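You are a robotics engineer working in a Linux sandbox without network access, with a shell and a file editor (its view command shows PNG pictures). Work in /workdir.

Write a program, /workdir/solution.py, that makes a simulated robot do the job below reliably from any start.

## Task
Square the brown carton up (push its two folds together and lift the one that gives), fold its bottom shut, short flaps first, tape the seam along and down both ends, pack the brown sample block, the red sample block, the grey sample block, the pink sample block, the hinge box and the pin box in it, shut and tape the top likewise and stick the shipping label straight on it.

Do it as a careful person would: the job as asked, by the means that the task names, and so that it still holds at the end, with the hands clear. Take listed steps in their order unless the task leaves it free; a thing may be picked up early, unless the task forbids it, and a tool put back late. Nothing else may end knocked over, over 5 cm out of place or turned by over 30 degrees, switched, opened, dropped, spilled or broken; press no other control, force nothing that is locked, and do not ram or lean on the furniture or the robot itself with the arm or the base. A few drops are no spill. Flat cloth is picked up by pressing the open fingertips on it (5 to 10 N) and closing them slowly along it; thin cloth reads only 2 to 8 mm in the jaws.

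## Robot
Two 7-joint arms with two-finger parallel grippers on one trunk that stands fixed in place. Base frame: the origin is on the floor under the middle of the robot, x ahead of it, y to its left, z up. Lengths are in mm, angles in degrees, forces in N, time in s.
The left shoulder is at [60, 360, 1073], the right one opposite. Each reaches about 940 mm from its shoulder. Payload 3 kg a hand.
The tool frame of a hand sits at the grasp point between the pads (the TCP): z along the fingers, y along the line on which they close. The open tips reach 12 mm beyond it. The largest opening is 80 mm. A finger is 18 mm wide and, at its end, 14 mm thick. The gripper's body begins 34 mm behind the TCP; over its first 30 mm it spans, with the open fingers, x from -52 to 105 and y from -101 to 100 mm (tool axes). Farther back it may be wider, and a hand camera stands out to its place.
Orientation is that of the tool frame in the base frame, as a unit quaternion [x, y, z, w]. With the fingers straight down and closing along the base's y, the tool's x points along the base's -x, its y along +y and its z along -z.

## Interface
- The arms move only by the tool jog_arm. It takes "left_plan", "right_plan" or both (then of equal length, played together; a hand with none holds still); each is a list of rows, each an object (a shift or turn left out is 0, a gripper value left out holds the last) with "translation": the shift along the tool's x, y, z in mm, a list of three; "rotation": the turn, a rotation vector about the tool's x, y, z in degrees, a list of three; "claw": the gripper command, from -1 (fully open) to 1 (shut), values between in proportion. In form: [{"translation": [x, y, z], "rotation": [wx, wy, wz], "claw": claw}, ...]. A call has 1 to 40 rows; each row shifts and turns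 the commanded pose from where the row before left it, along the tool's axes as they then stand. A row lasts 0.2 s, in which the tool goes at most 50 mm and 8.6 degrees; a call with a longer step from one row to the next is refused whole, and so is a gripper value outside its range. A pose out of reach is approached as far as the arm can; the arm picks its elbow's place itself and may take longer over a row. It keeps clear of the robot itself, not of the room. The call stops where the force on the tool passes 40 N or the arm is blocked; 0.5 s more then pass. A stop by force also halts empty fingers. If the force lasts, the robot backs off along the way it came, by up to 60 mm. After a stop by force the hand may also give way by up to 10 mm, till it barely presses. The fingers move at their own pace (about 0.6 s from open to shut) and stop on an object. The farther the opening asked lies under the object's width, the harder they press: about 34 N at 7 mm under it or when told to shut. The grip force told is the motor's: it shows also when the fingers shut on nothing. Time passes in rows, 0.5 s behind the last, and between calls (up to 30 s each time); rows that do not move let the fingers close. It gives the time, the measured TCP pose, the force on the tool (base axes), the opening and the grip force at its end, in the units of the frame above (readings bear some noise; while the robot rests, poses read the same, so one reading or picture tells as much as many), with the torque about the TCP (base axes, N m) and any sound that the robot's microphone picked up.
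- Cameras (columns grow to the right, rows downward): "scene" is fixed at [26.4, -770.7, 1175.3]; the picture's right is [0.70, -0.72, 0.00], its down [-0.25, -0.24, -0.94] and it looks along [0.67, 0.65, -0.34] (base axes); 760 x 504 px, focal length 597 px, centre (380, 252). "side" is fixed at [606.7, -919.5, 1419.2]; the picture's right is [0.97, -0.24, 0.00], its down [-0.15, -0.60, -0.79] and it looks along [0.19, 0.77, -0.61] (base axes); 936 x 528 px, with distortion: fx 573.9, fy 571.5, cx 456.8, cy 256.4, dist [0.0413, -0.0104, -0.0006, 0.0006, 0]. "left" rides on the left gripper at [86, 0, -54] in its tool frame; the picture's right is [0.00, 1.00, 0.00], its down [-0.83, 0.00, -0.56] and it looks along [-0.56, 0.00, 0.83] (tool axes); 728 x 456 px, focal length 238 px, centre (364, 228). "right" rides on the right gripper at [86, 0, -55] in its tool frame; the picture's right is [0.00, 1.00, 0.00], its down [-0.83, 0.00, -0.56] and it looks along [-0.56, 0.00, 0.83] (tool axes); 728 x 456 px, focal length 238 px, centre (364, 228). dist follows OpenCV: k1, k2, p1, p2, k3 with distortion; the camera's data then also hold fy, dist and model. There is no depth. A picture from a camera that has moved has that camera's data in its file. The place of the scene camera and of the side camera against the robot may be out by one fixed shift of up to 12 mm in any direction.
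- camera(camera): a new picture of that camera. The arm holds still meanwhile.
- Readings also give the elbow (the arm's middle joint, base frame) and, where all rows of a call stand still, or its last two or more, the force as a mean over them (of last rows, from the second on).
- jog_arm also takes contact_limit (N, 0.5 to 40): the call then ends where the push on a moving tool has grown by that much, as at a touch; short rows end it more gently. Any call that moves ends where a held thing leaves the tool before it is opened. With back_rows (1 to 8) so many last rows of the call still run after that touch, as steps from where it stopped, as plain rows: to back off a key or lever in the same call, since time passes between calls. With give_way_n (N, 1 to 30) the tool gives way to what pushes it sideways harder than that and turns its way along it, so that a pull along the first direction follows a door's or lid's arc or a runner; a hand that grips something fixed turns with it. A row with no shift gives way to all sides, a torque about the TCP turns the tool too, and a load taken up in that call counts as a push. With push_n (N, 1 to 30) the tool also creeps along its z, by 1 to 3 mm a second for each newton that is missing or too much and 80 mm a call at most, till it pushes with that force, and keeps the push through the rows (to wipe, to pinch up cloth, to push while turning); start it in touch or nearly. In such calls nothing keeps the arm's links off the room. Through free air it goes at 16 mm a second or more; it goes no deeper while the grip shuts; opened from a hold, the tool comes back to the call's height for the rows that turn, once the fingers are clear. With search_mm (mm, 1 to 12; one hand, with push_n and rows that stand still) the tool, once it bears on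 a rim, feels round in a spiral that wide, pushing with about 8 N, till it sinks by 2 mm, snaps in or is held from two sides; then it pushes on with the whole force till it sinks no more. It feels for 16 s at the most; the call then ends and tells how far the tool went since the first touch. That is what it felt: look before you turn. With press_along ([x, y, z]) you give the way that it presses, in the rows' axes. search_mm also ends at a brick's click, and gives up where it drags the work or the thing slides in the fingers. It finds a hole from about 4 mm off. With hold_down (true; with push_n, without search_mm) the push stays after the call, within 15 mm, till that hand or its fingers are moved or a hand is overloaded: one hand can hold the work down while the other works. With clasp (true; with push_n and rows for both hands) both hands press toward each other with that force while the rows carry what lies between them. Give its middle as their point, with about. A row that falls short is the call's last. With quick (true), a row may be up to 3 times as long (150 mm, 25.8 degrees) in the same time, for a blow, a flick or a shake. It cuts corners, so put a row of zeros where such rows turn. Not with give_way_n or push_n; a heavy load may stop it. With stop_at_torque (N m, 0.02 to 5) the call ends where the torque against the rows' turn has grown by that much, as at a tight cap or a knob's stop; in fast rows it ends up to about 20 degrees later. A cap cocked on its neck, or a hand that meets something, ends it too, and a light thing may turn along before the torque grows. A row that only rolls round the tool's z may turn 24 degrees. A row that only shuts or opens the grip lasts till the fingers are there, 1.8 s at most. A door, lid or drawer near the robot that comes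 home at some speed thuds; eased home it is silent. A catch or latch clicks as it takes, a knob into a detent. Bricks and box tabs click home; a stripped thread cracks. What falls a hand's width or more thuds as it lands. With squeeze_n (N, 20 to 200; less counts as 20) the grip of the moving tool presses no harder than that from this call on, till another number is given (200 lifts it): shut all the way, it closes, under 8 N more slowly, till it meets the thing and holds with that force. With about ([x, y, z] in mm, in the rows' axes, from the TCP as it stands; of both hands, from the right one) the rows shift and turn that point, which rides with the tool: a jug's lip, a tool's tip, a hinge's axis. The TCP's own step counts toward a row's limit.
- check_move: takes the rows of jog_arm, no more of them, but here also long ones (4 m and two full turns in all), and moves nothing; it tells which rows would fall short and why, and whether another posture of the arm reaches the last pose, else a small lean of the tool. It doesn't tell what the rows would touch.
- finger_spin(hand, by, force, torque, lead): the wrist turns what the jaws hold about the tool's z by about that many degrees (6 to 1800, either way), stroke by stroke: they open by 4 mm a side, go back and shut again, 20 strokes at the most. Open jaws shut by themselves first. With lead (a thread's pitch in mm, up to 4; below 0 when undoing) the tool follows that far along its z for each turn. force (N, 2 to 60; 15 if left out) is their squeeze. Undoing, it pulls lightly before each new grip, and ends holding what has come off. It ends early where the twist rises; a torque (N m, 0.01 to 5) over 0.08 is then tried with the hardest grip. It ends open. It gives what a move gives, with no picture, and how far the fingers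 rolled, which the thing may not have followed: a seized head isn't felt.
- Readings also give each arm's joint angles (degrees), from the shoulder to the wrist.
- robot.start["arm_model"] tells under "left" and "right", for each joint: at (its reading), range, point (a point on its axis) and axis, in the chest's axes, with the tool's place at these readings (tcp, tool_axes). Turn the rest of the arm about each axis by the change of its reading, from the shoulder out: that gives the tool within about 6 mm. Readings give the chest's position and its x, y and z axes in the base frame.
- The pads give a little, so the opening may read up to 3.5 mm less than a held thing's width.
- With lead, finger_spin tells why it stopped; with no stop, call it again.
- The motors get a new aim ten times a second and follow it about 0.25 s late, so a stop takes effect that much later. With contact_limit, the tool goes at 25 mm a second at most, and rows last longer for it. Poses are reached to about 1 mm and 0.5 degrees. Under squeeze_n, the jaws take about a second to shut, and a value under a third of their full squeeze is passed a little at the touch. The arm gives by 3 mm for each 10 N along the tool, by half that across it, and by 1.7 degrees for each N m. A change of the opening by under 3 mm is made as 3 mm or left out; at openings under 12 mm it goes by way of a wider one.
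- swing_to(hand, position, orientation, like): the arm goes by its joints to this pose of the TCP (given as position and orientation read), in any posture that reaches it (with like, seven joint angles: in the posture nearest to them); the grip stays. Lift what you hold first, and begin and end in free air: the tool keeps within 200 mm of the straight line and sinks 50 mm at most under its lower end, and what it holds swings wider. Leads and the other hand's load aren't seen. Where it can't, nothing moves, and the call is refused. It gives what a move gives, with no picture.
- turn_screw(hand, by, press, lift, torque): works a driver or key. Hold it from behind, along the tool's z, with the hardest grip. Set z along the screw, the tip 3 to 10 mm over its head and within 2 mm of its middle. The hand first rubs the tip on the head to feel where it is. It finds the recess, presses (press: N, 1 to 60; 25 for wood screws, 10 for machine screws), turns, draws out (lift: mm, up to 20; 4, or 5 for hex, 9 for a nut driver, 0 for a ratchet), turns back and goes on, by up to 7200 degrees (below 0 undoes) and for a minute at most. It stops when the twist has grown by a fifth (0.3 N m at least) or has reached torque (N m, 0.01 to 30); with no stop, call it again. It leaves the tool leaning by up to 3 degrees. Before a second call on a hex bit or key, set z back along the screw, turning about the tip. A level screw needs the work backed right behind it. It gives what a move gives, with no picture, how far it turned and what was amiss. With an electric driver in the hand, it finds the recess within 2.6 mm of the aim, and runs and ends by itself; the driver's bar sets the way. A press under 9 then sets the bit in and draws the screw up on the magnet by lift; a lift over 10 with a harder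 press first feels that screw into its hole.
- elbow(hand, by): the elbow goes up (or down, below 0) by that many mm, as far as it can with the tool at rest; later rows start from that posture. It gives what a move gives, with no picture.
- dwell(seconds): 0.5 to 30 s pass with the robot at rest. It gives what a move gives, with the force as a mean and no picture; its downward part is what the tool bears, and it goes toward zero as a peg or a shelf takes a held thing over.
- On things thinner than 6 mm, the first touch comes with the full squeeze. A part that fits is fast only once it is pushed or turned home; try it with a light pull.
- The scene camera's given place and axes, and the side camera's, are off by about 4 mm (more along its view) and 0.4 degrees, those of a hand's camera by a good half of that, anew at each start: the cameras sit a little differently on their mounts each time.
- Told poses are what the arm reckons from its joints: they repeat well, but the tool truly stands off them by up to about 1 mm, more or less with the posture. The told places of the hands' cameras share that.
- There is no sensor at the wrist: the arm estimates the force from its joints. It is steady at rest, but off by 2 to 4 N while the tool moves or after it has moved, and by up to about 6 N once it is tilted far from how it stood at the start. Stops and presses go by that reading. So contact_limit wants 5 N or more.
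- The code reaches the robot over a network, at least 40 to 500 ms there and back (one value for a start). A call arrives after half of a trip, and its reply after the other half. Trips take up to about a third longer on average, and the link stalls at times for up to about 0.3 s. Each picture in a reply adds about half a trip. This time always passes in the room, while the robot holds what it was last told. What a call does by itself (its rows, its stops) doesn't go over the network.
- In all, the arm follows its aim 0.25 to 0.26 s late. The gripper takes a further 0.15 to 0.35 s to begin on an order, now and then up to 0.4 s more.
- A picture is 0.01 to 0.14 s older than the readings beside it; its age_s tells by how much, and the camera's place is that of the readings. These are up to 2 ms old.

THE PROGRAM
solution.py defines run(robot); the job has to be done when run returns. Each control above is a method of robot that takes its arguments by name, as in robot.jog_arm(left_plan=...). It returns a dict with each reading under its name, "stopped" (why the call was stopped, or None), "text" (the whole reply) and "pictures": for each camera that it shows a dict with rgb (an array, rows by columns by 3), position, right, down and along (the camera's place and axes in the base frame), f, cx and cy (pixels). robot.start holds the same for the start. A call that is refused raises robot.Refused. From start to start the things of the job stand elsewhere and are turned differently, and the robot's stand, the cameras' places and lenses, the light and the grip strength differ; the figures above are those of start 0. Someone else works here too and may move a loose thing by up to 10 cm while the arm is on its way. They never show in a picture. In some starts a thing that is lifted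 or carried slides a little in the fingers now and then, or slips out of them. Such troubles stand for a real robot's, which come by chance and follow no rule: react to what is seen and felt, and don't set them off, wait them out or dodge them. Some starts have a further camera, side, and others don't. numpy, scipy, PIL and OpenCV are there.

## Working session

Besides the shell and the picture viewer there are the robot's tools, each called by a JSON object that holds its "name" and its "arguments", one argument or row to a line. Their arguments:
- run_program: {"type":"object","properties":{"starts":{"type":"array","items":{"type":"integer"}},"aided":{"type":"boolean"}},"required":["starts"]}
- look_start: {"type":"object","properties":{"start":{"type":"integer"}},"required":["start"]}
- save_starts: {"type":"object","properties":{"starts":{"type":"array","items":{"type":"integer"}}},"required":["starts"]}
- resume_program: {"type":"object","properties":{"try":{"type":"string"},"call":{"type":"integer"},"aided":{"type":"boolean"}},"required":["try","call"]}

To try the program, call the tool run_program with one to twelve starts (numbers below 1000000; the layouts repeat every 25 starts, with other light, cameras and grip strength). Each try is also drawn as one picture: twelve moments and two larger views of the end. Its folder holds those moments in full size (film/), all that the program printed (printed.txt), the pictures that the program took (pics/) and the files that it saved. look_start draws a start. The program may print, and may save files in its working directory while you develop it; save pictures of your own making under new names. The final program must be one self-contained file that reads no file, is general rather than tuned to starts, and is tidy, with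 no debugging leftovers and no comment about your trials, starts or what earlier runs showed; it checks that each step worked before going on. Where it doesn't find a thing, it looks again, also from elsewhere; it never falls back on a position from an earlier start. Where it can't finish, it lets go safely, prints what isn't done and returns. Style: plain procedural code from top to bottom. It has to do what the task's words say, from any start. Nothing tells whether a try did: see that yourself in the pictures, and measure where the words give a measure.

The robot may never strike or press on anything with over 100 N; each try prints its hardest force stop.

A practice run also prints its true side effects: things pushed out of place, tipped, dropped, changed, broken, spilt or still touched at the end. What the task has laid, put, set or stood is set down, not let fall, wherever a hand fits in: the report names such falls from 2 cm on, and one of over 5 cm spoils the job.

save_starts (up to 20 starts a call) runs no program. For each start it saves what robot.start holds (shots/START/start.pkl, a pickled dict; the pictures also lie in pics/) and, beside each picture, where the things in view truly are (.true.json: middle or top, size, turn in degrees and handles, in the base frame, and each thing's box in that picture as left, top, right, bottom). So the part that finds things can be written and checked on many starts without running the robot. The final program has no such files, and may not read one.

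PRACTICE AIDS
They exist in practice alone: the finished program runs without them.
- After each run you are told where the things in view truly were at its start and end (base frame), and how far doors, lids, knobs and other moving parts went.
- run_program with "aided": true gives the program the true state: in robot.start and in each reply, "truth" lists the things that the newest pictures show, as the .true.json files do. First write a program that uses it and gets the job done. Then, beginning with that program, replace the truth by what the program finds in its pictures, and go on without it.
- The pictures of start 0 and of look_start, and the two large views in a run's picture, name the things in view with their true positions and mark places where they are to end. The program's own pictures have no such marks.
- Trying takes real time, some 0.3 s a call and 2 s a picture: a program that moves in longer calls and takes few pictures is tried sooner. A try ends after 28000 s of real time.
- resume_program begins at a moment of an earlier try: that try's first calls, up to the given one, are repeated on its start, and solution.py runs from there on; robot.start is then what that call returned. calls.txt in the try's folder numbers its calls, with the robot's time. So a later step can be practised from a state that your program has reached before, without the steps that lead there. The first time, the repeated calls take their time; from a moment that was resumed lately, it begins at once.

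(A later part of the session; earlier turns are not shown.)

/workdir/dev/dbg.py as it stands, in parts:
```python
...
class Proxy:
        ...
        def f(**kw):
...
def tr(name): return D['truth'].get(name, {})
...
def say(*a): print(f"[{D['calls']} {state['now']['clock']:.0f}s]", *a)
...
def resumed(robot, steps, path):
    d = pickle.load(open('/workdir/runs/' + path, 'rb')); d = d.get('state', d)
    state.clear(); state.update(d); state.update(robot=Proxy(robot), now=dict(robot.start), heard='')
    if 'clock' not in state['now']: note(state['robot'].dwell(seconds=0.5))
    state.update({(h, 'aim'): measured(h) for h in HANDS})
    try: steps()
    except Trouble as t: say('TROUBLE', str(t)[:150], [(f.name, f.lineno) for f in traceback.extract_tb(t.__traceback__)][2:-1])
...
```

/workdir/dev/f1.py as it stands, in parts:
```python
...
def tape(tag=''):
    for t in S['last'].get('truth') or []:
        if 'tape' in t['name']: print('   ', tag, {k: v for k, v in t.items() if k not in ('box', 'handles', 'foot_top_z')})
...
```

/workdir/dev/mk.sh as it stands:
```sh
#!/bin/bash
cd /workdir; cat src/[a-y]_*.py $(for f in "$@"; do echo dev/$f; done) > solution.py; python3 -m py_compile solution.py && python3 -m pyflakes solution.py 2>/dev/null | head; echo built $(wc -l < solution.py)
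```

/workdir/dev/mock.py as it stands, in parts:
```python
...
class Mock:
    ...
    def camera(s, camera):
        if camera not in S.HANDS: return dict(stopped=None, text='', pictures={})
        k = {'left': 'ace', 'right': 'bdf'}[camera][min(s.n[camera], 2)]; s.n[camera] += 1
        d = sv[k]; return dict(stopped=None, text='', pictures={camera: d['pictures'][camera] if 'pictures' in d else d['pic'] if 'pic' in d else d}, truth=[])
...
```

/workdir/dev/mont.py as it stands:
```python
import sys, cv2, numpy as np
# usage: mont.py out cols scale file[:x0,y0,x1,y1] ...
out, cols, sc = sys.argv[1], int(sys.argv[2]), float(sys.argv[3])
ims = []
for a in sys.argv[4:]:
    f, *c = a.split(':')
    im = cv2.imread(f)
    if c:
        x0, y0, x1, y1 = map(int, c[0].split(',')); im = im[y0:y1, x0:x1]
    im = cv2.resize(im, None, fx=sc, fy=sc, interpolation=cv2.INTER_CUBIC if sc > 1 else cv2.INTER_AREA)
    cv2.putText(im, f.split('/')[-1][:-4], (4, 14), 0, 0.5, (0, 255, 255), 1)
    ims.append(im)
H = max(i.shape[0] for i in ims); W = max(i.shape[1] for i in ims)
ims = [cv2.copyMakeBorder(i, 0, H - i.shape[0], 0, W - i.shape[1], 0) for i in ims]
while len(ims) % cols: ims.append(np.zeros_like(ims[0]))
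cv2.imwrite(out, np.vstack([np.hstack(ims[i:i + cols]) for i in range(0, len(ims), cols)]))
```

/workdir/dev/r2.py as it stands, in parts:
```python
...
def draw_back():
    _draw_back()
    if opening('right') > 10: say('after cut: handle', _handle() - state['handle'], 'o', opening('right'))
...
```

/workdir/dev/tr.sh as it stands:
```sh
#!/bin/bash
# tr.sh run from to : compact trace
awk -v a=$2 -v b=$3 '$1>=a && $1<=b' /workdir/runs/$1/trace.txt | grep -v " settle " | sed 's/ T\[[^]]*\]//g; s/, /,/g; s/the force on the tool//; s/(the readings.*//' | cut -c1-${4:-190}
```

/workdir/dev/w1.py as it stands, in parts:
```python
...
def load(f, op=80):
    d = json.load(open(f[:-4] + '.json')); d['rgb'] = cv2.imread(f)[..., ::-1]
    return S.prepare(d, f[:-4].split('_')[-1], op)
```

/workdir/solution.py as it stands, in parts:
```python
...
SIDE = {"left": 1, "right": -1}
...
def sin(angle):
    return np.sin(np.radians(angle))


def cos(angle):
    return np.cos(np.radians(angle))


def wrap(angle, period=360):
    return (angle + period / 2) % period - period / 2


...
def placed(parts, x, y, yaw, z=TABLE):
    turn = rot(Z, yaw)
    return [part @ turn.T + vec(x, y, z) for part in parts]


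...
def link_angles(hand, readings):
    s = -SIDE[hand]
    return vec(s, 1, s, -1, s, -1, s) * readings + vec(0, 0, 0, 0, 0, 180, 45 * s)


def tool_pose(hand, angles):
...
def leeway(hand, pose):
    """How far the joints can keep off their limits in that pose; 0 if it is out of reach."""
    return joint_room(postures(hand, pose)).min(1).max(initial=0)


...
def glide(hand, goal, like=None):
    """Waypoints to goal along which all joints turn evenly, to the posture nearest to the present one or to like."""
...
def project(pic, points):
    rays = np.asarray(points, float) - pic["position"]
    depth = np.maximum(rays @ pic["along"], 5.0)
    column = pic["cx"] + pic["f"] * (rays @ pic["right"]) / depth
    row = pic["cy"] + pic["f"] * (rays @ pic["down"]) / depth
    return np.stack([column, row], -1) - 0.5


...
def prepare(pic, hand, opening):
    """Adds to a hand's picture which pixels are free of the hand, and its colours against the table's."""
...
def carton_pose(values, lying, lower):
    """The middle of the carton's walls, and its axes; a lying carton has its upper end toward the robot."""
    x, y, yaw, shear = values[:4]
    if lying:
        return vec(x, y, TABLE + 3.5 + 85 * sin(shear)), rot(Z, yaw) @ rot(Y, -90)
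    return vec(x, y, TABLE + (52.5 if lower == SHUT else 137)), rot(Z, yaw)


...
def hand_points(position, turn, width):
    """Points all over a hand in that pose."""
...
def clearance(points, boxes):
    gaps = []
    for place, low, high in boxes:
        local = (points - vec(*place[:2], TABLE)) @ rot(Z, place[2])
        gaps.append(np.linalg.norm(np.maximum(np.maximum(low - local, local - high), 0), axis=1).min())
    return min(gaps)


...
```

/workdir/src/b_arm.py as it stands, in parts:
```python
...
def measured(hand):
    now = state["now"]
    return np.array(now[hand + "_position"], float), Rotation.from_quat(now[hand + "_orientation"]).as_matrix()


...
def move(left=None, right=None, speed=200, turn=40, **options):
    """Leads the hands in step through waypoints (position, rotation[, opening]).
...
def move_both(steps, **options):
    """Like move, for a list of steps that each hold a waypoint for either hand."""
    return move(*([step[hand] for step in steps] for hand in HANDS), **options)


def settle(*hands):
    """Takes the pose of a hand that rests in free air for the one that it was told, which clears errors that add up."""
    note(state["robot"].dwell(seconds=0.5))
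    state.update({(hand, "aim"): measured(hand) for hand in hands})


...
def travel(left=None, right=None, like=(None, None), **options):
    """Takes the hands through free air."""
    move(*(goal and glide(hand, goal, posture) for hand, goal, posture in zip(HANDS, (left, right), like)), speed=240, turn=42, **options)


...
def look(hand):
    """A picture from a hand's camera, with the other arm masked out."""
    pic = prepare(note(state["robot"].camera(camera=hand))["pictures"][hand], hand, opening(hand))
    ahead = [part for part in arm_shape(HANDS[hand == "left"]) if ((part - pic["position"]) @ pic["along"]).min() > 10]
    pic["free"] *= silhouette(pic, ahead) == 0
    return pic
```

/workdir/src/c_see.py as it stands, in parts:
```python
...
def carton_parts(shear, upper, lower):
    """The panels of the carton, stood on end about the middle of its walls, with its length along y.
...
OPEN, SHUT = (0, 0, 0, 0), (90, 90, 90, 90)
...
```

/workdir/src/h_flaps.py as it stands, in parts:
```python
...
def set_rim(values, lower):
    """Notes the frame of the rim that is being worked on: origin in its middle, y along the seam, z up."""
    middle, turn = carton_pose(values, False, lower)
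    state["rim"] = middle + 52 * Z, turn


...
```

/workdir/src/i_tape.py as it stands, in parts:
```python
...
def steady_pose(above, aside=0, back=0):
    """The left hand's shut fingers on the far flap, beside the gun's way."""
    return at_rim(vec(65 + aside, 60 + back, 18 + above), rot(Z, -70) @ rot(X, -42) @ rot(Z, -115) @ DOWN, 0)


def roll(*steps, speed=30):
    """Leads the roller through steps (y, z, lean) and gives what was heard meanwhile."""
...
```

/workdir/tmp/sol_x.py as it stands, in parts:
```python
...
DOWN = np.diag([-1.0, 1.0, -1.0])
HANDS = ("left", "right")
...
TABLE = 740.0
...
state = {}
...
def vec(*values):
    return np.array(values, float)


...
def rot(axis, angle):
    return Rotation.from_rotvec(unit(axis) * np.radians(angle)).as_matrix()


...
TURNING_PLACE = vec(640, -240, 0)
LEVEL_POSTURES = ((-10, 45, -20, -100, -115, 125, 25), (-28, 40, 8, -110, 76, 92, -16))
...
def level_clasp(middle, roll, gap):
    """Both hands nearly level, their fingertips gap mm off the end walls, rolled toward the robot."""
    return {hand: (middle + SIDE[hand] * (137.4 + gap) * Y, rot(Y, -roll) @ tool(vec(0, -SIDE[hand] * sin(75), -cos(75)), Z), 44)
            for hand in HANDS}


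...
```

```bash
cd /workdir && ls runs/070_start13/*.pkl runs/070_start5/carton2*.pkl | tr '\n' ' '; cat > dev/x1.py <<'E'

def roller_now():
    p, R = measured('right'); o, A = state['rim']; G = A.T @ R @ DOWN.T; u, v = G[:, 0], G[:, 1]
    r = A.T @ (p - o) + state['gun length'] * u - 27 * v
    return r, np.degrees(np.arctan2(-u[1], -u[2]))
def cut_steps():
    d = pickle.load(open('/workdir/runs/070_start13/carton106.pkl', 'rb')); state['carton'] = d['v']
    set_rim(state['carton'], OPEN); state['gun length'] = 171.4
    r, lean = roller_now(); say(r, lean); R = state['rim'][1]; F0 = np.array(state['now']['right_ft_force']); wall = r[1]
    def go(*p):
        h = roll(p, speed=20); f = R.T @ (state['now']['right_ft_force'] - F0)
        return f"{p[1]:.0f},{p[2]:.0f}:{f[1]:.0f},{f[2]:.0f}{'*' * h.count('rip')}{'SNAP' * h.count('snap')}"
    for z in ZS:
        o = [go(wall, r[2] + z, 56)] 
        for lean in (44, 41, 38, 35, 32):
            o.append(go(wall + 1, r[2] + z, lean))
            if 'SNAP' in o[-1]: break
        print(o)
        if 'SNAP' in o[-1]: break
        go(wall + 1, r[2] + z, 56)
    move(left=steady_pose(30, 30)); state['roller'] = (wall, r[2] + z, 38); draw_back(); look('left')
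ZS = (0, 4, 8, 12, 16)
def turn_steps():
    state['robot'].camera(camera='scene')
    corners = np.vstack(carton_parts(90, SHUT, OPEN)); start = TURNING_PLACE
    def held(turned, lift, gap):
        turn = rot(Y, turned)
        return level_clasp(vec(*start[:2], TABLE + lift - (corners @ turn.T)[:, 2].min()), 90 - turned, gap)
    def pk(t):
        state['robot'].camera(camera='scene'); look('right'); c = tr('brown carton'); n = state['now']; say(t, c.get('centre'), c.get('yaw'), c.get('tilt'), n['left_ft_force'], n['right_ft_force'])
    travel(*held(0, 60, 30).values(), like=LEVEL_POSTURES)
    move_both([held(0, 0, 12)], speed=80); settle(*HANDS); pk('free')
    move_both([held(0, 0, -3.5), held(0, 8, -3.5)], speed=25); pk(0)
    for t in (20, 40, 60, 90):
        move_both([held(t - 10, 8, -3.5), held(t, 8, -3.5)], speed=100, turn=25); pk(t)
def run(robot):
    if robot.start['clock'] < 450: resumed(robot, cut_steps, '070_start13/state_fold_long_flaps.pkl')
    else: resumed(robot, turn_steps, '070_start5/state_park_gun.pkl')
E
grep -n "CAM" runs/070_start13/trace.txt | awk '{print $1,$3}' | tr '\n' ' ' | cut -c1-900; sed -n 151,152p runs/070_start13/calls.txt | cut -c1-200;  bash dev/mk.sh dbg.py x1.py
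```

```text
runs/070_start13/carton049.pkl runs/070_start13/carton062.pkl runs/070_start13/carton073.pkl runs/070_start13/carton080.pkl runs/070_start13/carton084.pkl runs/070_start13/carton091.pkl runs/070_start13/carton098.pkl runs/070_start13/carton107.pkl runs/070_start13/carton169.pkl runs/070_start13/carton179.pkl runs/070_start13/carton188.pkl runs/070_start13/carton250.pkl runs/070_start13/carton260.pkl runs/070_start13/carton269.pkl runs/070_start13/carton327.pkl runs/070_start13/carton335.pkl runs/070_start13/carton344.pkl runs/070_start13/carton402.pkl runs/070_start13/state_clear_carton_area.pkl runs/070_start13/state_fold_long_flaps.pkl runs/070_start13/state_fold_short_flaps.pkl runs/070_start13/state_open_carton.pkl runs/070_start13/state_park_gun.pkl runs/070_start13/state_square_carton.pkl runs/070_start13/state_stand_carton.pkl runs/070_start13/state_survey.pkl runs/070_start5/carton235.pkl runs/070_start5/carton266.pkl runs/070_start5/carton274.pkl runs/070_start5/carton282.pkl runs/070_start5/carton290.pkl 151 339.7 s jog_arm
152 343.3 s jog_arm
built 1723
```

```bash
cd /workdir && sed -i 's/carton106.pkl/carton107.pkl/' dev/x1.py && bash dev/mk.sh dbg.py x1.py
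```

```text
built 1723
```

{"name": "resume_program", "arguments": {
  "try": "070_start13",
  "call": 151,
  "aided": true
}}

```text
start 13: the program ran to its end; ended at 357 s after 9 calls; force stops 0; side effects: sp gun is still touched; picture: runs/071_start13/film.png
truly, at the start (base frame, mm): brown carton middle [740.0, -123.0, 742.0], turned -90.0 degrees; sample block middle [619.0, 150.0, 751.0], turned -170.0 degrees; brown carton inside top [695.0, -123.0, 828.0], turned -90.0 degrees; sample block middle [591.0, 262.0, 751.0], turned 110.0 degrees; sample block middle [785.0, 60.0, 751.0], turned 94.0 degrees; sample block middle [670.0, 77.0, 751.0], turned -177.0 degrees; hinge box middle [667.0, 296.0, 756.0], turned 96.0 degrees; pin box middle [731.0, 179.0, 756.0], turned -153.0 degrees; shipping label middle [913.0, 89.0, 815.0], turned -109.0 degrees; brown carton back bottom flap middle [646.0, -293.0, 752.0], turned to 0.0 degrees (shut 90.0, open 0.0); brown carton right bottom flap middle [650.0, -328.0, 745.0], turned to -0.0 degrees (shut 90.0, open 0.0); brown carton back wall middle [740.0, -293.0, 752.0], turned to 178.0 degrees (shut 90.0, open 0.0); brown carton front bottom flap middle [646.0, -123.0, 742.0], turned to 0.0 degrees (shut 90.0, open 0.0); brown carton left bottom flap middle [650.0, -88.0, 749.0], turned to 0.0 degrees (shut 90.0, open 0.0); brown carton right wall middle [740.0, -328.0, 745.0], turned to 2.0 degrees (shut 90.0, open 0.0); brown carton left wall middle [740.0, -88.0, 749.0], turned to 2.0 degrees (shut 90.0, open 0.0)
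truly, at the end (base frame, mm): brown carton middle [636.0, -323.0, 876.0], turned -35.0 degrees; sample block middle [619.0, 150.0, 751.0], turned -170.0 degrees; brown carton inside top [687.0, -253.0, 921.0], turned -35.0 degrees; sample block middle [591.0, 262.0, 751.0], turned 110.0 degrees; sample block middle [785.0, 60.0, 751.0], turned 94.0 degrees; sample block middle [670.0, 77.0, 751.0], turned -177.0 degrees; hinge box middle [667.0, 296.0, 756.0], turned 96.0 degrees; pin box middle [731.0, 179.0, 756.0], turned -153.0 degrees; shipping label middle [913.0, 89.0, 815.0], turned -109.0 degrees; red tape gun middle [766.0, -327.0, 1162.0], turned -123.0 degrees; brown carton right bottom flap middle [755.0, -299.0, 918.0], turned to 96.6 degrees (shut 90.0, open 0.0); brown carton front bottom flap middle [661.0, -288.0, 927.0], turned to 90.4 degrees (shut 90.0, open 0.0); brown carton back bottom flap middle [717.0, -221.0, 927.0], turned to 90.4 degrees (shut 90.0, open 0.0); brown carton right wall middle [789.0, -325.0, 876.0], turned to 87.7 degrees (shut 90.0, open 0.0); brown carton left bottom flap middle [624.0, -210.0, 919.0], turned to 96.2 degrees (shut 90.0, open 0.0); brown carton back wall middle [742.0, -185.0, 876.0], turned to 92.3 degrees (shut 90.0, open 0.0)
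truly, parts that move: brown carton back bottom flap turns from 90 (shut) to 0 (open) degrees: 0 at the start, -2.9 to 90.4 on the way, 90.4 at the end; brown carton right bottom flap turns from 90 (shut) to 0 (open) degrees: -0 at the start, -0.4 to 172 on the way, 96.6 at the end; brown carton back wall turns from 90 (shut) to 0 (open) degrees: 178 at the start, 85.4 to 178 on the way, 92.3 at the end; brown carton front bottom flap turns from 90 (shut) to 0 (open) degrees: 0 at the start, 0 to 90.4 on the way, 90.4 at the end; brown carton left bottom flap turns from 90 (shut) to 0 (open) degrees: 0 at the start, -0.3 to 172 on the way, 96.2 at the end; brown carton right wall turns from 90 (shut) to 0 (open) degrees: 2 at the start, 2 to 94.6 on the way, 87.7 at the end; brown carton left wall turns from 90 (shut) to 0 (open) degrees: 2 at the start, 2 to 94.6 on the way, 87.7 at the end; brown carton right top flap turns from 90 (shut) to 0 (open) degrees: -0 at the start, -0 to 0.6 on the way, 0.6 at the end
[0 340s] [ -1.  133.5 -57.9] 55.73993684048525
['-58,56:-0,0', '-58,44:-4,0', '-58,41:-4,-1SNAP']
```

{"name": "resume_program", "arguments": {
  "try": "070_start5",
  "call": 247,
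  "aided": true
}}

```text
start 5: the program ran to its end; ended at 544 s after 21 calls; force stops 0; side effects: sp carton right is still touched; sp carton left is still touched; picture: runs/072_start5/film.png
truly, at the start (base frame, mm): brown carton middle [737.0, -156.0, 742.0], turned -99.0 degrees; sample block middle [624.0, 94.0, 751.0], turned -86.0 degrees; brown carton inside top [693.0, -149.0, 828.0], turned -99.0 degrees; sample block middle [572.0, 218.0, 751.0], turned 78.0 degrees; sample block middle [877.0, 221.0, 751.0], turned -134.0 degrees; sample block middle [748.0, 270.0, 751.0], turned 76.0 degrees; hinge box middle [737.0, 92.0, 756.0], turned 106.0 degrees; pin box middle [665.0, 251.0, 756.0], turned -68.0 degrees; shipping label middle [907.0, 81.0, 815.0], turned -111.0 degrees; brown carton back bottom flap middle [618.0, -310.0, 752.0], turned to 0.0 degrees (shut 90.0, open 0.0); brown carton front bottom flap middle [644.0, -142.0, 742.0], turned to 0.0 degrees (shut 90.0, open 0.0); brown carton left bottom flap middle [653.0, -108.0, 749.0], turned to 0.0 degrees (shut 90.0, open 0.0); brown carton back wall middle [711.0, -324.0, 752.0], turned to 178.0 degrees (shut 90.0, open 0.0); brown carton right bottom flap middle [617.0, -345.0, 745.0], turned to -0.0 degrees (shut 90.0, open 0.0); brown carton left wall middle [742.0, -121.0, 749.0], turned to 2.0 degrees (shut 90.0, open 0.0); brown carton right wall middle [706.0, -359.0, 745.0], turned to 2.0 degrees (shut 90.0, open 0.0)
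truly, at the end (base frame, mm): brown carton middle [642.0, -249.0, 931.0], turned -90.0 degrees; sample block middle [624.0, 94.0, 751.0], turned -86.0 degrees; brown carton inside top [687.0, -237.0, 845.0], turned -90.0 degrees; sample block middle [572.0, 218.0, 751.0], turned 78.0 degrees; sample block middle [877.0, 221.0, 751.0], turned -134.0 degrees; sample block middle [748.0, 270.0, 751.0], turned 76.0 degrees; hinge box middle [737.0, 92.0, 756.0], turned 106.0 degrees; pin box middle [665.0, 251.0, 756.0], turned -68.0 degrees; shipping label middle [907.0, 81.0, 815.0], turned -111.0 degrees; brown carton right wall middle [642.0, -361.0, 828.0], turned to 87.7 degrees (shut 90.0, open 0.0); brown carton left wall middle [642.0, -120.0, 861.0], turned to 87.7 degrees (shut 90.0, open 0.0); brown carton right bottom flap middle [688.0, -318.0, 832.0], turned to 91.2 degrees (shut 90.0, open 0.0); brown carton left bottom flap middle [689.0, -163.0, 857.0], turned to 90.6 degrees (shut 90.0, open 0.0); brown carton right top flap middle [552.0, -360.0, 828.0], turned to 1.1 degrees (shut 90.0, open 0.0); brown carton left top flap middle [552.0, -119.0, 861.0], turned to -0.2 degrees (shut 90.0, open 0.0); brown carton back bottom flap middle [693.0, -238.0, 801.0], turned to 90.3 degrees (shut 90.0, open 0.0)
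truly, parts that move: brown carton back bottom flap turns from 90 (shut) to 0 (open) degrees: 0 at the start, -2.6 to 90.3 on the way, 90.3 at the end; brown carton front bottom flap turns from 90 (shut) to 0 (open) degrees: 0 at the start, 0 to 90.3 on the way, 90.2 at the end; brown carton left bottom flap turns from 90 (shut) to 0 (open) degrees: 0 at the start, 0 to 172 on the way, 90.6 at the end; brown carton back wall turns from 90 (shut) to 0 (open) degrees: 178 at the start, 85.3 to 178 on the way, 92.3 at the end; brown carton right bottom flap turns from 90 (shut) to 0 (open) degrees: -0 at the start, -0.2 to 172 on the way, 91.2 at the end; brown carton left wall turns from 90 (shut) to 0 (open) degrees: 2 at the start, 2 to 94.7 on the way, 87.7 at the end; brown carton right wall turns from 90 (shut) to 0 (open) degrees: 2 at the start, 2 to 94.7 on the way, 87.7 at the end; brown carton right top flap turns from 90 (shut) to 0 (open) degrees: -0 at the start, -0 to 1.1 on the way, 1.1 at the end
[6 534s] free [549.0, -262.0, 876.0] -80.0 90 [-1.0, -0.6, -3.1] [5.7, 1.3, 1.2]
[9 537s] 0 [550.0, -253.0, 883.0] -80.0 90 [-0.9, 6.8, -4.8] [4.9, -8.1, 0.6]
[12 538s] 20 [555.0, -253.0, 936.0] -80.0 110 [0.1, 9.1, -3.6] [4.3, -7.1, -0.4]
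[15 540s] 40 [570.0, -252.0, 966.0] -82.0 128 [-0.4, 8.7, -1.7] [4.5, -7.4, 2.4]
[18 542s] 60 [593.0, -251.0, 970.0] -85.0 147 [-0.1, 9.1, -3.3] [5.0, -7.5, 3.7]
[21 544s] 90 [642.0, -249.0, 931.0] -90.0 172 [0.4, 7.0, -0.7] [4.5, -5.7, 5.7]
```

```bash
cd /workdir && ls runs/072_start5/pics | head -8; python3 - <<'E'
import pickle,numpy as np
np.set_printoptions(precision=1,suppress=True)
for f in ('070_start5/carton235','070_start1/carton431','070_start13/carton327','070_start13/carton402'):
    d=pickle.load(open(f'/workdir/runs/{f}.pkl','rb')); c=d['truth']['brown carton']; print(f,d['v'],round(d['q'],2),c['centre'],c['yaw'],d['truth']['brown carton left wall']['now'])
E
python3 dev/mont.py tmp/m.png 2 0.7 $(ls runs/072_start5/pics/*scene.png | head -2)
```

```text
290_scene.json
290_scene.png
294_scene.json
294_scene.png
295_right.json
295_right.png
297_scene.json
297_scene.png
070_start5/carton235 [ 689.8 -265.1   49.    89.3   88.    88.7   90.    90. ] 0.81 [633.0, -331.0, 876.0] -40.0 87.7
070_start1/carton431 [ 697.  -268.8   51.6   88.4   88.9   91.5   90.    90. ] 0.78 [642.0, -337.0, 876.0] -37.0 87.7
070_start13/carton327 [ 690.8 -266.    50.1   89.6   87.7   86.6   92.2   90. ] 0.89 [633.0, -331.0, 876.0] -40.0 87.7
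070_start13/carton402 [ 697.8 -261.3   51.9   89.3   88.    86.2   90.    90. ] 0.86 [642.0, -329.0, 876.0] -38.0 87.7
```

View /workdir/tmp/m.png

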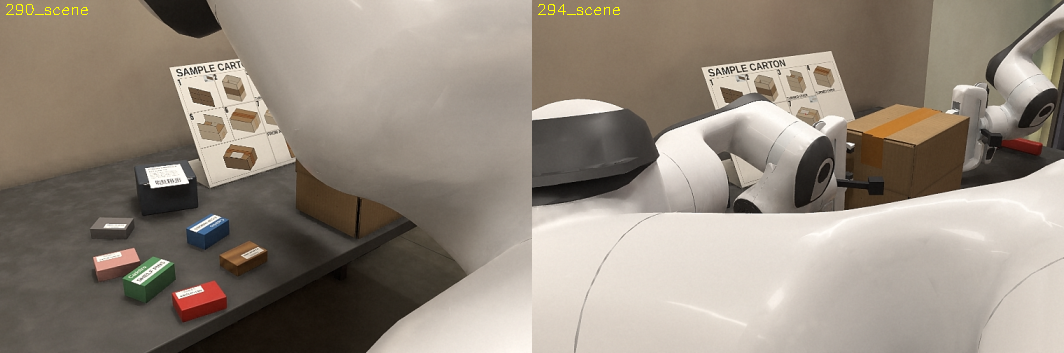

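```bash
cd /workdir && cat > dev/t18.py <<'E'
import json
exec(open('/workdir/solution.py').read().split('# ======== debug layer')[0])
j=json.load(open('/workdir/runs/072_start5/pics/290_scene.json')); print({k:j[k] for k in j if k!='rgb'})
pic={k:np.array(j[k],float) for k in ('position','right','down','along','f','cx','cy')}
im=cv2.imread('/workdir/runs/072_start5/pics/290_scene.png'); im=cv2.resize(im,None,fx=3,fy=3,interpolation=cv2.INTER_CUBIC)
for v,col in (((640,-240,0),(0,255,0)),((634,-247,10),(0,0,255))):
    c=placed([vec((-88.5,-123.5,0),(-88.5,123.5,0),(88.5,123.5,0),(88.5,-123.5,0))],*v)[0]
    cv2.polylines(im,[np.int32((project(pic,c)+0.5)*3)],True,col,1)
cv2.imwrite('/workdir/tmp/m.png',im[600:1150,1150:1950])
E
python3 dev/t18.py
```

```text
{'position': [47.6, 529.3, 1197.6], 'right': [-0.6396, -0.7687, 0.0], 'down': [-0.2883, 0.2399, -0.927], 'along': [0.7126, -0.593, -0.3751], 'f': 692.4, 'cx': 380.0, 'cy': 252.0, 'age_s': 0.119}
```

View /workdir/tmp/m.png

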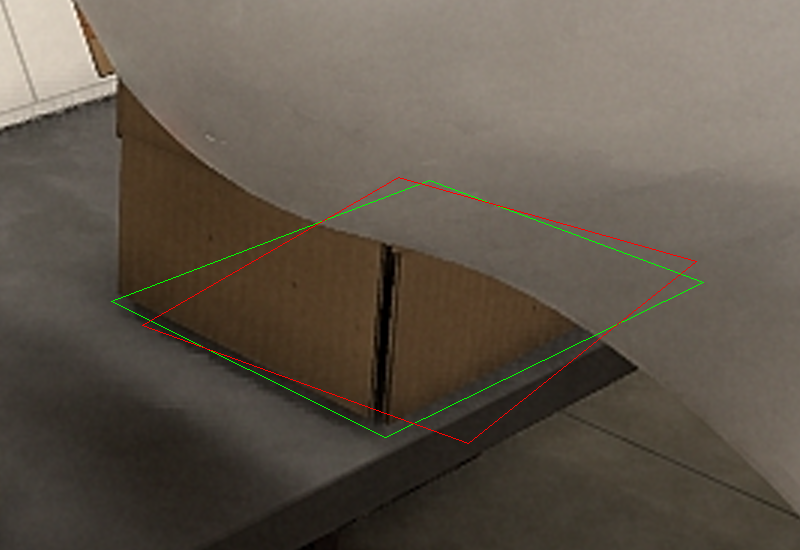

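```bash
cd /workdir && cat > dev/t19.py <<'E'
exec(open('/workdir/solution.py').read().split('# ======== debug layer')[0])
np.set_printoptions(precision=0,suppress=True,linewidth=200)
def path(qs,goal,box,like):
    state['now']={h+'_joint angles':np.array(q,float) for h,q in zip(HANDS,qs)}
    for h,lk in zip(HANDS,like):
        state[h,'aim']=tool_pose(h,link_angles(h,state['now'][h+'_joint angles']))
        way=glide(h,goal[h],lk)
        print(h,len(way),[round(clearance(hand_points(p,R,60),[box])) for p,R,*_ in way])
box=(TURNING_PLACE,(-89,-124,0),(89,124,189))
for lift,gap in ((60,30),(120,60),(150,80)):
    print(lift,gap)
    goal=level_clasp(vec(640,-240,876+lift),90,gap)
    path(([2,47,51,78,-37,72,-36],[-32,13,28,118,-8,51,-90]),goal,box,LEVEL_POSTURES)
    print([round(leeway(h,goal[h])) for h in HANDS])
E
python3 dev/t19.py; grep "carry_between" runs/062_start5/trace.txt | tail -1 | cut -c1-230;  grep "carry_between\|tumble" runs/070_start1/trace.txt | tail -16 | sed 's/T\[[^]]*\]//g' | cut -c1-200
```

```text
60 30
left 23 [43, 31, 20, 11, 3, 0, 0, 0, 0, 0, 0, 0, 0, 0, 0, 0, 0, 0, 0, 0, 5, 16, 29]
right 12 [40, 28, 19, 18, 17, 17, 20, 21, 19, 20, 22, 29]
[52, 63]
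120 60
left 23 [52, 47, 43, 38, 34, 31, 28, 25, 22, 19, 14, 13, 15, 15, 14, 17, 19, 23, 27, 33, 41, 51, 64]
right 13 [55, 56, 57, 58, 56, 51, 47, 44, 42, 43, 45, 51, 64]
[57, 64]
150 80
left 22 [53, 48, 44, 40, 36, 32, 29, 26, 24, 22, 21, 19, 20, 24, 29, 35, 41, 49, 58, 69, 81, 96]
right 12 [56, 57, 59, 61, 63, 61, 58, 58, 59, 66, 77, 96]
[58, 66]
141 309.8 carry_between_hands [640, -67, 982] F[-2.4, -1.4, -0.8] T[0.24, -0.22, 0.02] o60.3 q[6, 44, 44, 79, -31, 70, -38] | [640, -412, 981] F[-1.0, 0.4, -0.3] T[-0.1, -0.01, 0.15] o60.1 q[-34, 13, 30, 118, -8, 51, -89]  
440 897.0 carry_between_hands [594, -186, 916] F[-7.1, 4.9, -3.8]  o60.4 q[19, 60, 47, 63, -42, 73, 23] | [800, -354, 918] F[4.1, -6.9, -1.2]  o60.4 q[-21, 48, 31, 76, -25, 63, -128]  
441 900.4 carry_between_hands [642, -107, 917] F[-1.1, 2.6, -3.4]  o60.2 q[5, 60, 54, 71, -47, 72, -32] | [640, -373, 917] F[-1.4, -5.0, -0.2]  o60.2 q[-30, 19, 29, 120, -13, 43, -81]  
442 902.8 carry_between_hands [640, -87, 911] F[-1.4, -0.8, -1.7]  o59.8 q[2, 58, 54, 76, -47, 70, -32] | [640, -392, 912] F[-0.4, -0.8, -0.4]  o60.0 q[-30, 20, 28, 120, -14, 43, -82]  
443 903.9 carry_between_hands [640, -67, 982] F[-1.0, -2.1, -2.0]  o59.8 q[-3, 52, 59, 78, -44, 75, -34] | [640, -412, 982] F[0.0, -0.5, 0.0]  o60.0 q[-33, 13, 29, 117, -8, 51, -88]  
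444 911.8 tumble [640, -72, 935] F[-6.2, -0.6, -4.2]  o43.9 q[-34, 99, 87, 109, 50, 0, -59] | [640, -407, 935] F[-0.4, 0.5, -0.4]  o44.0 q[-55, 41, 33, 111, 67, 81, -53]  
445 913.4 tumble [639, -90, 875] F[-6.0, -0.3, -6.4]  o43.9 q[-30, 99, 82, 102, 62, 6, -72] | [640, -388, 875] F[-1.3, 1.2, -0.3]  o44.0 q[-52, 48, 31, 109, 66, 78, -58]  
447 916.2 tumble [642, -101, 883] F[-6.4, 10.5, -5.7]  o43.9 q[-26, 92, 79, 98, 75, 11, -78] | [640, -380, 884] F[-1.0, -9.7, -0.8]  o43.9 q[-52, 46, 32, 111, 68, 76, -58]  
448 920.4 tumble [642, -103, 839] F[-6.4, 8.1, 2.4]  o43.9 q[-9, 66, 50, 92, 66, 32, 41] | [640, -378, 839] F[-1.2, -6.7, 7.2]  o44.0 q[-37, 48, 19, 101, 54, 80, 36]  
449 922.0 tumble [640, -93, 828] F[-5.6, -0.4, -4.1]  o43.9 q[-10, 66, 50, 93, 66, 32, 40] | [640, -388, 829] F[-0.1, 1.0, 0.5]  o44.0 q[-37, 49, 19, 100, 54, 80, 36]  
450 923.0 tumble [640, -73, 888] F[-5.8, 0.0, -5.2]  o43.9 q[-15, 58, 52, 99, 68, 34, 43] | [640, -407, 889] F[-0.8, 0.5, -0.1]  o44.0 q[-39, 42, 19, 101, 54, 84, 39]  
451 927.2 tumble [613, -72, 921] F[-6.2, -0.7, -7.0]  o43.9 q[-33, 83, 78, 108, 89, 14, -86] | [612, -407, 922] F[-1.0, 0.8, -0.2]  o44.0 q[-56, 40, 32, 116, 66, 81, -56]  
452 928.6 tumble [612, -90, 861] F[-3.8, -0.6, -4.2]  o43.9 q[-27, 83, 70, 102, 90, 21, -88] | [612, -390, 862] F[-1.8, 2.3, 1.3]  o44.0 q[-53, 47, 30, 114, 66, 78, -61]  
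454 931.5 tumble [613, -103, 868] F[-6.1, 6.4, -5.0]  o43.9 q[-25, 83, 71, 101, 92, 20, -89] | [612, -378, 868] F[-0.7, -6.5, -1.3]  o44.0 q[-53, 46, 31, 115, 67, 77, -61]  
455 935.7 tumble [642, -38, 831] F[-5.5, 4.2, -0.6]  o43.9 q[-16, 62, 48, 99, 67, 36, 38] | [642, -313, 832] F[-0.2, -7.1, 5.7]  o44.0 q[-33, 47, 22, 105, 59, 73, 35]  
456 937.3 tumble [642, -28, 822] F[-5.6, -1.6, -5.5]  o43.9 q[-16, 62, 47, 99, 66, 37, 38] | [641, -323, 822] F[-0.7, 1.2, 1.0]  o44.0 q[-33, 48, 21, 104, 58, 74, 35]  
457 938.3 tumble [641, -8, 881] F[-5.3, -1.6, -6.6]  o43.9 q[-21, 54, 50, 105, 68, 39, 41] | [642, -342, 881] F[0.5, 0.5, -0.3]  o44.0 q[-35, 41, 21, 106, 58, 78, 38]  
```

```bash
cd /workdir
ls runs/070_start13/pics/*.png | tail -12 | xargs -n1 basename | tr '\n' ' '; f=($(ls runs/070_start13/pics/*.png | tail -2)); python3 dev/mont.py tmp/m.png 2 2 ${f[0]}:200,80,520,380 ${f[1]}:200,80,520,380
```

```text
383_right.png 392_left.png 393_right.png 395_right.png 399_right.png 401_right.png 405_right.png 445_right.png 453_left.png 454_right.png 456_left.png 457_right.png 
```

View /workdir/tmp/m.png

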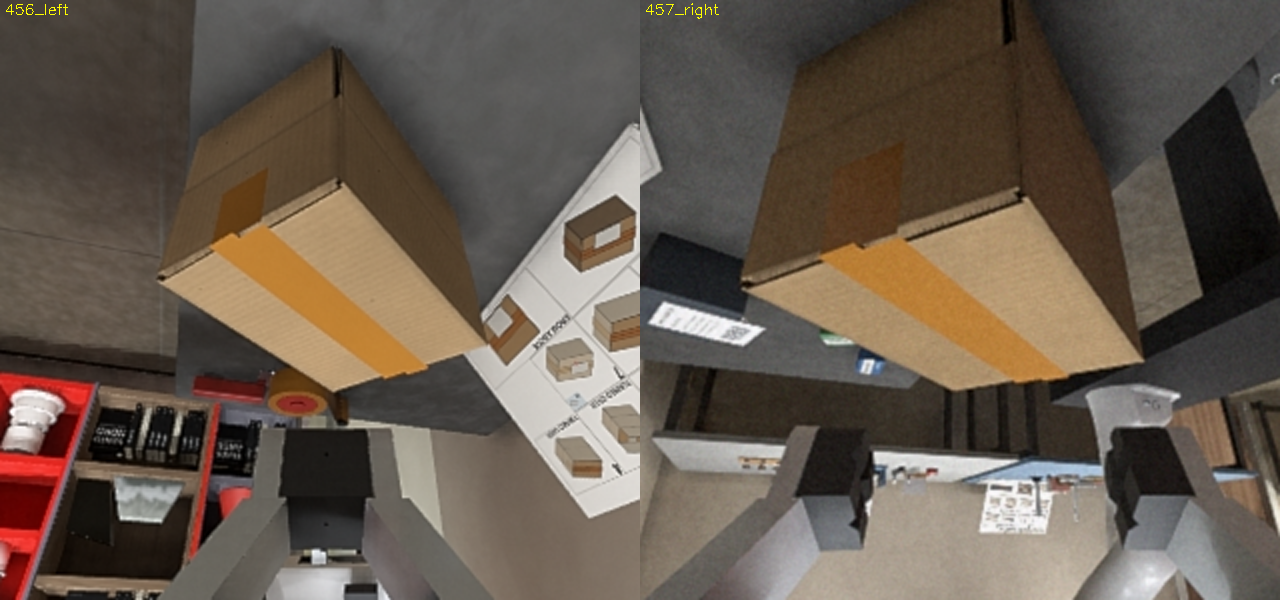

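```bash
cd /workdir && cat > dev/t20.py <<'E'
import json,pickle,glob,os
from PIL import Image
exec(open('/workdir/solution.py').read().split('# ======== debug layer')[0])
np.set_printoptions(precision=2,suppress=True,linewidth=200)
def load(run,n,hand):
    j=json.load(open(f'/workdir/runs/{run}/pics/{n:03d}_{hand}.json')); j['rgb']=np.array(Image.open(f'/workdir/runs/{run}/pics/{n:03d}_{hand}.png').convert('RGB')); return prepare(j,hand,0)
for run,c in (('070_start13',327),('070_start13',402),('070_start5',235),('070_start1',431)):
    d=pickle.load(open(f'/workdir/runs/{run}/carton{c}.pkl','rb')); state.update(d['state']); set_rim(d['v'],OPEN); origin,axes=state['rim']
    fs=sorted(glob.glob(f'/workdir/runs/{run}/pics/*_right.png'))
    n=[int(os.path.basename(f)[:3]) for f in fs if np.array_equal(np.array(Image.open(f).convert('RGB')),d['pics'][1]['rgb'])][0]
    for hand,k in (('left',n+2),('right',n+3)):
        pic=load(run,k,hand); orange=cv2.blur(pic['red']-pic['blue'],(3,3)); o=[]
        for y,z in [(y,0) for y in range(10,120,20)]+[(123.5,z) for z in (-10,-25,-42,-50,-58,-75)]:
            spots=project(pic,origin+vec(*((x,SIDE[hand]*y,z) for x in (0,-55,55)))@axes.T).astype(np.float32)
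            t,*card=cv2.remap(orange,spots[None,:,0],spots[None,:,1],cv2.INTER_LINEAR)[0]; o.append(t-np.mean(card))
        print(run,c,hand,np.array(o))
E
python3 dev/t20.py
```

```text
070_start13 327 left [ 0.79  0.78  0.79  0.78  0.78  0.79  0.86  0.83  0.82  0.73  0.25 -0.01]
070_start13 327 right [ 0.67  0.7   0.67  0.72  0.72  0.76  0.23  0.32  0.45  0.42  0.36 -0.02]
070_start13 402 left [ 0.79  0.78  0.79  0.79  0.79  0.8   0.82  0.83  0.8   0.72  0.22 -0.  ]
070_start13 402 right [ 0.64  0.7   0.66  0.7   0.73  0.75  0.25  0.26  0.37  0.36  0.39 -0.01]Traceback (most recent call last):
  File "/workdir/dev/t20.py", line 12, in <module>
    pic=load(run,k,hand); orange=cv2.blur(pic['red']-pic['blue'],(3,3)); o=[]
  File "/workdir/dev/t20.py", line 6, in load
    j=json.load(open(f'/workdir/runs/{run}/pics/{n:03d}_{hand}.json')); j['rgb']=np.array(Image.open(f'/workdir/runs/{run}/pics/{n:03d}_{hand}.png').convert('RGB')); return prepare(j,hand,0)
                ~~~~^^^^^^^^^^^^^^^^^^^^^^^^^^^^^^^^^^^^^^^^^^^^^^^^^
FileNotFoundError: [Errno 2] No such file or directory: '/workdir/runs/070_start5/pics/277_left.json'
```

```bash
cd /workdir && python3 - <<'E'
import pickle,numpy as np
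np.set_printoptions(precision=1,suppress=True)
for f in ('070_start13/carton073','070_start13/carton080','070_start13/carton084','070_start13/carton091'):
    d=pickle.load(open(f'/workdir/runs/{f}.pkl','rb')); c=d['truth']['brown carton']; print(f,d['v'],round(d['q'],2),c['centre'],c['yaw'],{n[13:]:t['now'] for n,t in d['truth'].items() if 'now' in t and 'bottom' in n})
E
bash dev/tr.sh 070_start1 205 222 170; echo; bash dev/tr.sh 070_start1 322 356 170
```

```text
070_start13/carton073 [ 685.9 -265.8   48.2   90.3   -3.2   -0.1   -2.3    2. ] 0.77 [629.0, -333.0, 876.0] -41.0 {'right bottom flap': -0.3, 'back bottom flap': -0.2, 'left bottom flap': -0.2, 'front bottom flap': 0.0}
070_start13/carton080 [ 682.9 -264.9   49.1   89.7   -1.9   -0.8   49.7   84. ] 0.86 [625.0, -331.0, 876.0] -41.0 {'right bottom flap': 92.3, 'back bottom flap': -0.2, 'left bottom flap': 91.9, 'front bottom flap': 0.0}
070_start13/carton084 [ 683.  -265.3   49.2   89.9   -2.    -0.7   94.    90.5] 0.85 [625.0, -331.0, 876.0] -41.0 {'right bottom flap': 92.3, 'back bottom flap': -0.2, 'left bottom flap': 91.9, 'front bottom flap': 0.0}
070_start13/carton091 [ 680.8 -262.8   50.    89.8   -2.2   -0.5   90.    93.9] 0.86 [624.0, -330.0, 876.0] -40.0 {'right bottom flap': 96.7, 'back bottom flap': -0.2, 'left bottom flap': 96.4, 'front bottom flap': 0.0}
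205 410.9 roll [482,-104,991] F[-3.8,2.8,-4.1] o21.9 q[-48,-8,70,159,148,74,-37]  
206 414.4 roll [516,-130,1024] F[-3.8,1.6,-4.4] o21.9 q[-47,-13,63,156,142,73,-11]  heard: snap
207 415.9 let_flaps_go [700,-148,977] F[-4.2,-2.0,-2.1] o0.0 q[5,64,50,59,-4,58,-102]  
208 419.1 draw_back [638,102,1116] F[-5.0,-0.5,-3.4] o0.0 q[-45,33,72,100,12,65,-115]  
209 420.6 draw_back [485,-107,1026] F[-2.0,1.2,-5.1] o21.9 q[-39,-20,62,160,149,73,-8]  
210 425.7 draw_back [757,-314,1193] F[-1.4,2.0,-4.9] o21.9 q[-46,16,43,108,99,57,55]  
212 432.5 carry_gun_off [692,-760,974] F[-1.4,-1.3,-4.4] o21.9 q[-37,42,7,70,-6,68,-30]  
213 434.3 put_gun [692,-760,820] F[-0.3,0.0,-3.6] o21.9 q[-38,54,8,73,-8,53,-28]  
214 437.3 put_gun [692,-761,774] F[-0.6,-0.7,-3.4] o21.9 q[-37,59,7,71,-8,50,-28]  
215 438.6 put_gun [693,-761,774] F[-1.3,0.5,-0.4] o50.0 q[-37,59,7,71,-8,50,-29]  
216 439.8 put_gun [693,-760,892] F[-0.1,-0.8,-0.8] o50.0 q[-38,48,8,74,-7,59,-29]  
217 442.6 find_carton [626,-23,1141] F[-3.2,-1.6,-2.6] o0.0 q[-10,21,49,93,-4,59,-38] | [625,-494,1143] F[0.2,-0.7,0.2] o50.0 q[-47,4,29,104,16,74,-98]  
221 446.2 find_carton [628,-19,1142] F[-2.3,-0.4,-1.7] o0.0 q[-11,20,49,94,-4,58,-37] | [628,-491,1143] F[-0.5,-0.6,-0.4] o50.0 q[-47,4,29,104,17,73,-96]  

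322 646.8 hold_flaps_shut [692,-443,1129] F[-0.6,-0.4,0.3] o0.0 q[-41,19,35,88,4,78,-101]  
325 652.6 find_gun [662,-760,922] F[0.2,-0.7,0.2] o50.2 q[-39,40,7,82,-6,58,-30]  
327 654.4 take_gun [693,-761,806] F[-0.4,-0.7,0.0] o50.2 q[-36,56,6,72,-7,52,-29]  
328 656.6 take_gun [694,-761,771] F[-0.6,-1.2,-0.3] o50.2 q[-36,60,6,70,-7,50,-29]  
329 658.3 take_gun [694,-761,772] F[-2.0,0.0,6.1] o21.9 q[-36,60,6,70,-7,50,-30]  
331 660.3 take_gun [694,-762,817] F[-1.2,-0.2,-4.4] o21.9 q[-37,55,6,72,-6,53,-30]  
333 661.8 bring_gun [694,-761,916] F[-0.3,-0.9,-4.0] o21.9 q[-37,46,6,72,-5,62,-30]  
334 670.2 bring_gun [900,-462,1126] F[-1.4,1.1,-4.4] o21.9 q[-36,51,32,65,78,56,96]  
335 672.7 bring_gun [752,-392,1145] F[-1.3,1.6,-4.5] o21.9 q[-54,20,44,110,97,58,51]  
337 676.1 bring_gun [752,-391,1113] F[-2.7,0.8,-0.6] o21.9 q[-54,23,43,111,98,58,48] stopped in row 13 (right hand):  changed by as much as was asked; the 
338 677.5 bring_gun [613,-210,944] F[-3.7,1.7,11.5] o35.9 q[20,46,31,87,-45,26,31] | [752,-391,1133] F[-2.0,0.9,-4.2] o21.9 q[-54,21,44,110,98,58,50]  
339 682.9 roll [890,-455,986] F[-2.9,1.3,-5.2] o21.9 q[-37,60,32,68,80,57,92]  
341 686.0 roll [880,-448,1007] F[2.9,-2.9,-6.7] o22.3 q[-38,56,34,74,82,55,89]  heard: rip
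342 687.4 roll [880,-448,1025] F[2.4,-2.6,-5.2] o22.3 q[-38,54,34,74,82,55,90]  heard: rip
343 689.0 roll [880,-448,1046] F[3.3,-2.8,-4.8] o22.3 q[-39,52,34,75,82,55,92]  heard: rip
344 694.6 roll [798,-374,1125] F[2.4,-1.5,11.1] o30.9 q[-47,30,42,101,95,53,52]  heard: rip,snap,rip
346 697.5 roll [799,-374,1126] F[-1.6,2.0,2.7] o30.3 q[-47,30,42,101,95,53,52] stopped in row 5 (right hand):  passed its limit at 44 N (the reading 
347 702.3 let_flaps_go [702,-160,977] F[-3.9,-1.0,-3.0] o0.0 q[6,78,72,45,-29,69,-97]  
348 705.5 draw_back [659,92,1117] F[-4.5,-1.5,-3.2] o0.0 q[-44,63,90,90,-24,73,-96]  
349 706.5 draw_back [793,-370,1122] F[5.3,-2.5,25.5] o30.8 q[-47,29,42,102,96,54,52]  
350 708.9 draw_back [749,-329,1188] F[-1.3,2.1,-5.9] o21.9 q[-50,14,46,111,103,55,51]  heard: snap,rip
353 717.3 carry_gun_off [693,-760,971] F[0.0,-0.7,-4.7] o21.9 q[-39,43,10,70,-8,67,-28]  heard: snap
354 718.9 put_gun [693,-760,817] F[0.4,-1.1,-3.5] o21.9 q[-38,55,9,73,-9,53,-28]  
355 721.9 put_gun [692,-760,772] F[-0.9,-0.5,-1.3] o21.9 q[-38,60,8,71,-9,50,-28]  
356 723.1 put_gun [693,-760,771] F[-1.6,-0.4,-1.0] o50.0 q[-38,60,8,71,-9,50,-28]  
```

```bash
cd /workdir && cat > dev/fits.py <<'E'
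import pickle,glob,sys
exec(open('/workdir/solution.py').read().split('# ======== debug layer')[0])
np.set_printoptions(precision=1,suppress=True,linewidth=200)
for f in sorted(glob.glob(f'/workdir/runs/{sys.argv[1]}/carton*.pkl')):
    n=int(f[-7:-4])
    if len(sys.argv)>2 and not int(sys.argv[2])<=n<=int(sys.argv[3]): continue
    d=pickle.load(open(f,'rb')); v=d['v']; c=d['truth'].get('brown carton'); e=''
    if c:
        m,R=carton_pose(v,d['lying'],d['lower']); sd=R@vec(85*sin(v[3])+1.75,-85*cos(v[3]),0)
        e=f"err{R.T@min((m+k*sd-c['centre'] for k in (1,-1)),key=np.linalg.norm)} yaw{wrap(v[2]-c['yaw']-90,180):.0f}"
    end='bottom' if d['lower']==OPEN else 'top'
    print(n,v,f"q{d['q']:.2f}",e,[round(t['now']) for k,t in sorted(d['truth'].items()) if 'now' in t and end in k])
E
python3 dev/fits.py 070_start1 120 440
```

```text
125 [ 638.9 -254.4    0.5   58.9   -0.5   -0.2   -3.4   -2.1] q0.81 err[2.  5.9 1. ] yaw1 [0, 0, 0, 0]
136 [ 687.2 -263.9   49.6   90.    -0.3    1.    -2.1    0.6] q0.75 err[1.6 1.3 1. ] yaw-1 [0, 0, 0, 1]
143 [ 685.3 -262.9   49.9   89.4   -0.8   -1.3   84.9   91.2] q0.80 err[1.5 0.4 1. ] yaw-1 [0, 0, 90, 92]
150 [ 683.1 -262.3   48.4   88.3   40.8   36.7   90.    90. ] q0.78 err[2.4 2.5 1. ] yaw-2 [35, 42, 90, 91]
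159 [ 689.9 -260.    52.6   87.   139.9   99.5   90.    87.3] q0.74 err[1.4 1.4 1. ] yaw-1 [90, 90, 90, 91]
219 [ 698.  -254.7   55.7   88.8   88.8   89.4   90.    90. ] q0.76 err[0.4 0.6 1. ] yaw-1 [90, 90, 90, 91]
223 [ 697.8 -254.3   55.8   89.2   88.8   90.1   91.3   90. ] q0.76 err[0.5 0.3 1. ] yaw-1 [90, 90, 90, 91]
233 [ 684.  -271.3   47.9   88.8   88.1   90.1   90.    90. ] q0.79 err[0.8 1.4 1. ] yaw-2 [90, 90, 90, 91]
242 [ 686.  -272.3   49.1   87.1  143.5  139.    87.7   86.3] q0.72 err[0.8 0.6 1. ] yaw-1 [90, 90, 90, 91]
305 [ 711.7 -266.4   58.4   88.5   89.1  109.3   90.    85.3] q0.79 err[ 2.3 -0.1  1. ] yaw-1 [90, 90, 90, 91]
315 [ 684.1 -271.5   47.4   88.6   87.7  105.    83.8   79.8] q0.80 err[0.7 0.7 1. ] yaw-2 [90, 90, 90, 91]
324 [ 685.6 -271.9   48.7   86.9  145.3  151.5   91.    86.3] q0.76 err[ 1.4 -0.   1. ] yaw-0 [90, 90, 90, 91]
360 [ 685.2 -272.9   47.7   88.8   86.7   98.1   84.7   94. ] q0.83 err[1.2 0.4 1. ] yaw-1 [90, 90, 90, 91]
369 [ 686.7 -273.    48.8   86.6  145.5  162.3   91.    86.5] q0.77 err[2.1 0.8 1. ] yaw-0 [90, 90, 90, 91]
431 [ 697.  -268.8   51.6   88.4   88.9   91.5   90.    90. ] q0.78 err[0.9 1.6 1. ] yaw-1 [90, 90, 90, 91]
```

```bash
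cd /workdir && cat > dev/w1f.py <<'E'
import re,sys,numpy as np
for r in sys.argv[1:]:
    out=[];F0=None
    for l in open(f'/workdir/runs/{r}/trace.txt'):
        m=re.match(r'(\d+) \S+ (\w+) \[(.*?)\] F\[(.*?)\] T\[(.*?)\] o(\S+)',l)
        if not m or m[2]!='roll': continue
        p=np.array(eval(m[3]));F=np.array(eval(m[4]))
        if p[0]>860:
            if F0 is None: F0=F; out=[f'#{m[1]} o{m[6]}']; continue
            out.append(f"{(F-F0)@[0.76,-0.65,0]:.0f}N o{m[6]}")
        elif F0 is not None: print(r,*out,'| corner',m[6],f'{(F-F0)[2]:.0f}N'); F0=None
E
python3 dev/w1f.py 070_start13 070_start5 070_start1 069_start5 069_start1 069_start13; ls runs/070_start1/pics | grep right.png | sed -n '48,70p' | tr '\n' ' '
```

```text
070_start13 #122 o22.0 5N o22.6 5N o22.6 5N o22.6 | corner 22.0 0N
070_start13 #203 o22.0 5N o22.6 4N o22.6 4N o22.6 | corner 22.0 -0N
070_start13 #284 o22.0 6N o22.7 5N o22.7 4N o22.7 | corner 22.0 -1N
070_start13 #359 o22.0 4N o22.6 3N o22.6 3N o22.6 | corner 22.0 -1N
070_start5 #111 o22.0 6N o22.2 8N o22.2 6N o22.2 | corner 22.0 -1N
070_start5 #193 o22.0 6N o22.2 6N o22.2 7N o22.2 | corner 22.0 0N
070_start1 #175 o21.9 7N o22.1 8N o22.1 7N o22.3 | corner 21.9 -0N
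070_start1 #257 o21.9 7N o22.1 7N o22.3 7N o22.3 | corner 21.9 -2N
070_start1 #339 o21.9 7N o22.3 7N o22.3 7N o22.3 | corner 30.9 16N
070_start1 #386 o21.9 6N o22.3 6N o22.3 6N o22.3 | corner 21.9 -1N
069_start5 #107 o22.0 8N o22.2 6N o22.2 5N o22.2 | corner 22.0 -1N
069_start1 #191 o21.9 6N o22.1 5N o22.1 6N o22.1 | corner 21.9 -0N
069_start13 #107 o22.0 4N o22.4 3N o22.6 4N o22.6 | corner 22.0 1N
521_right.png 531_right.png 537_right.png 
```

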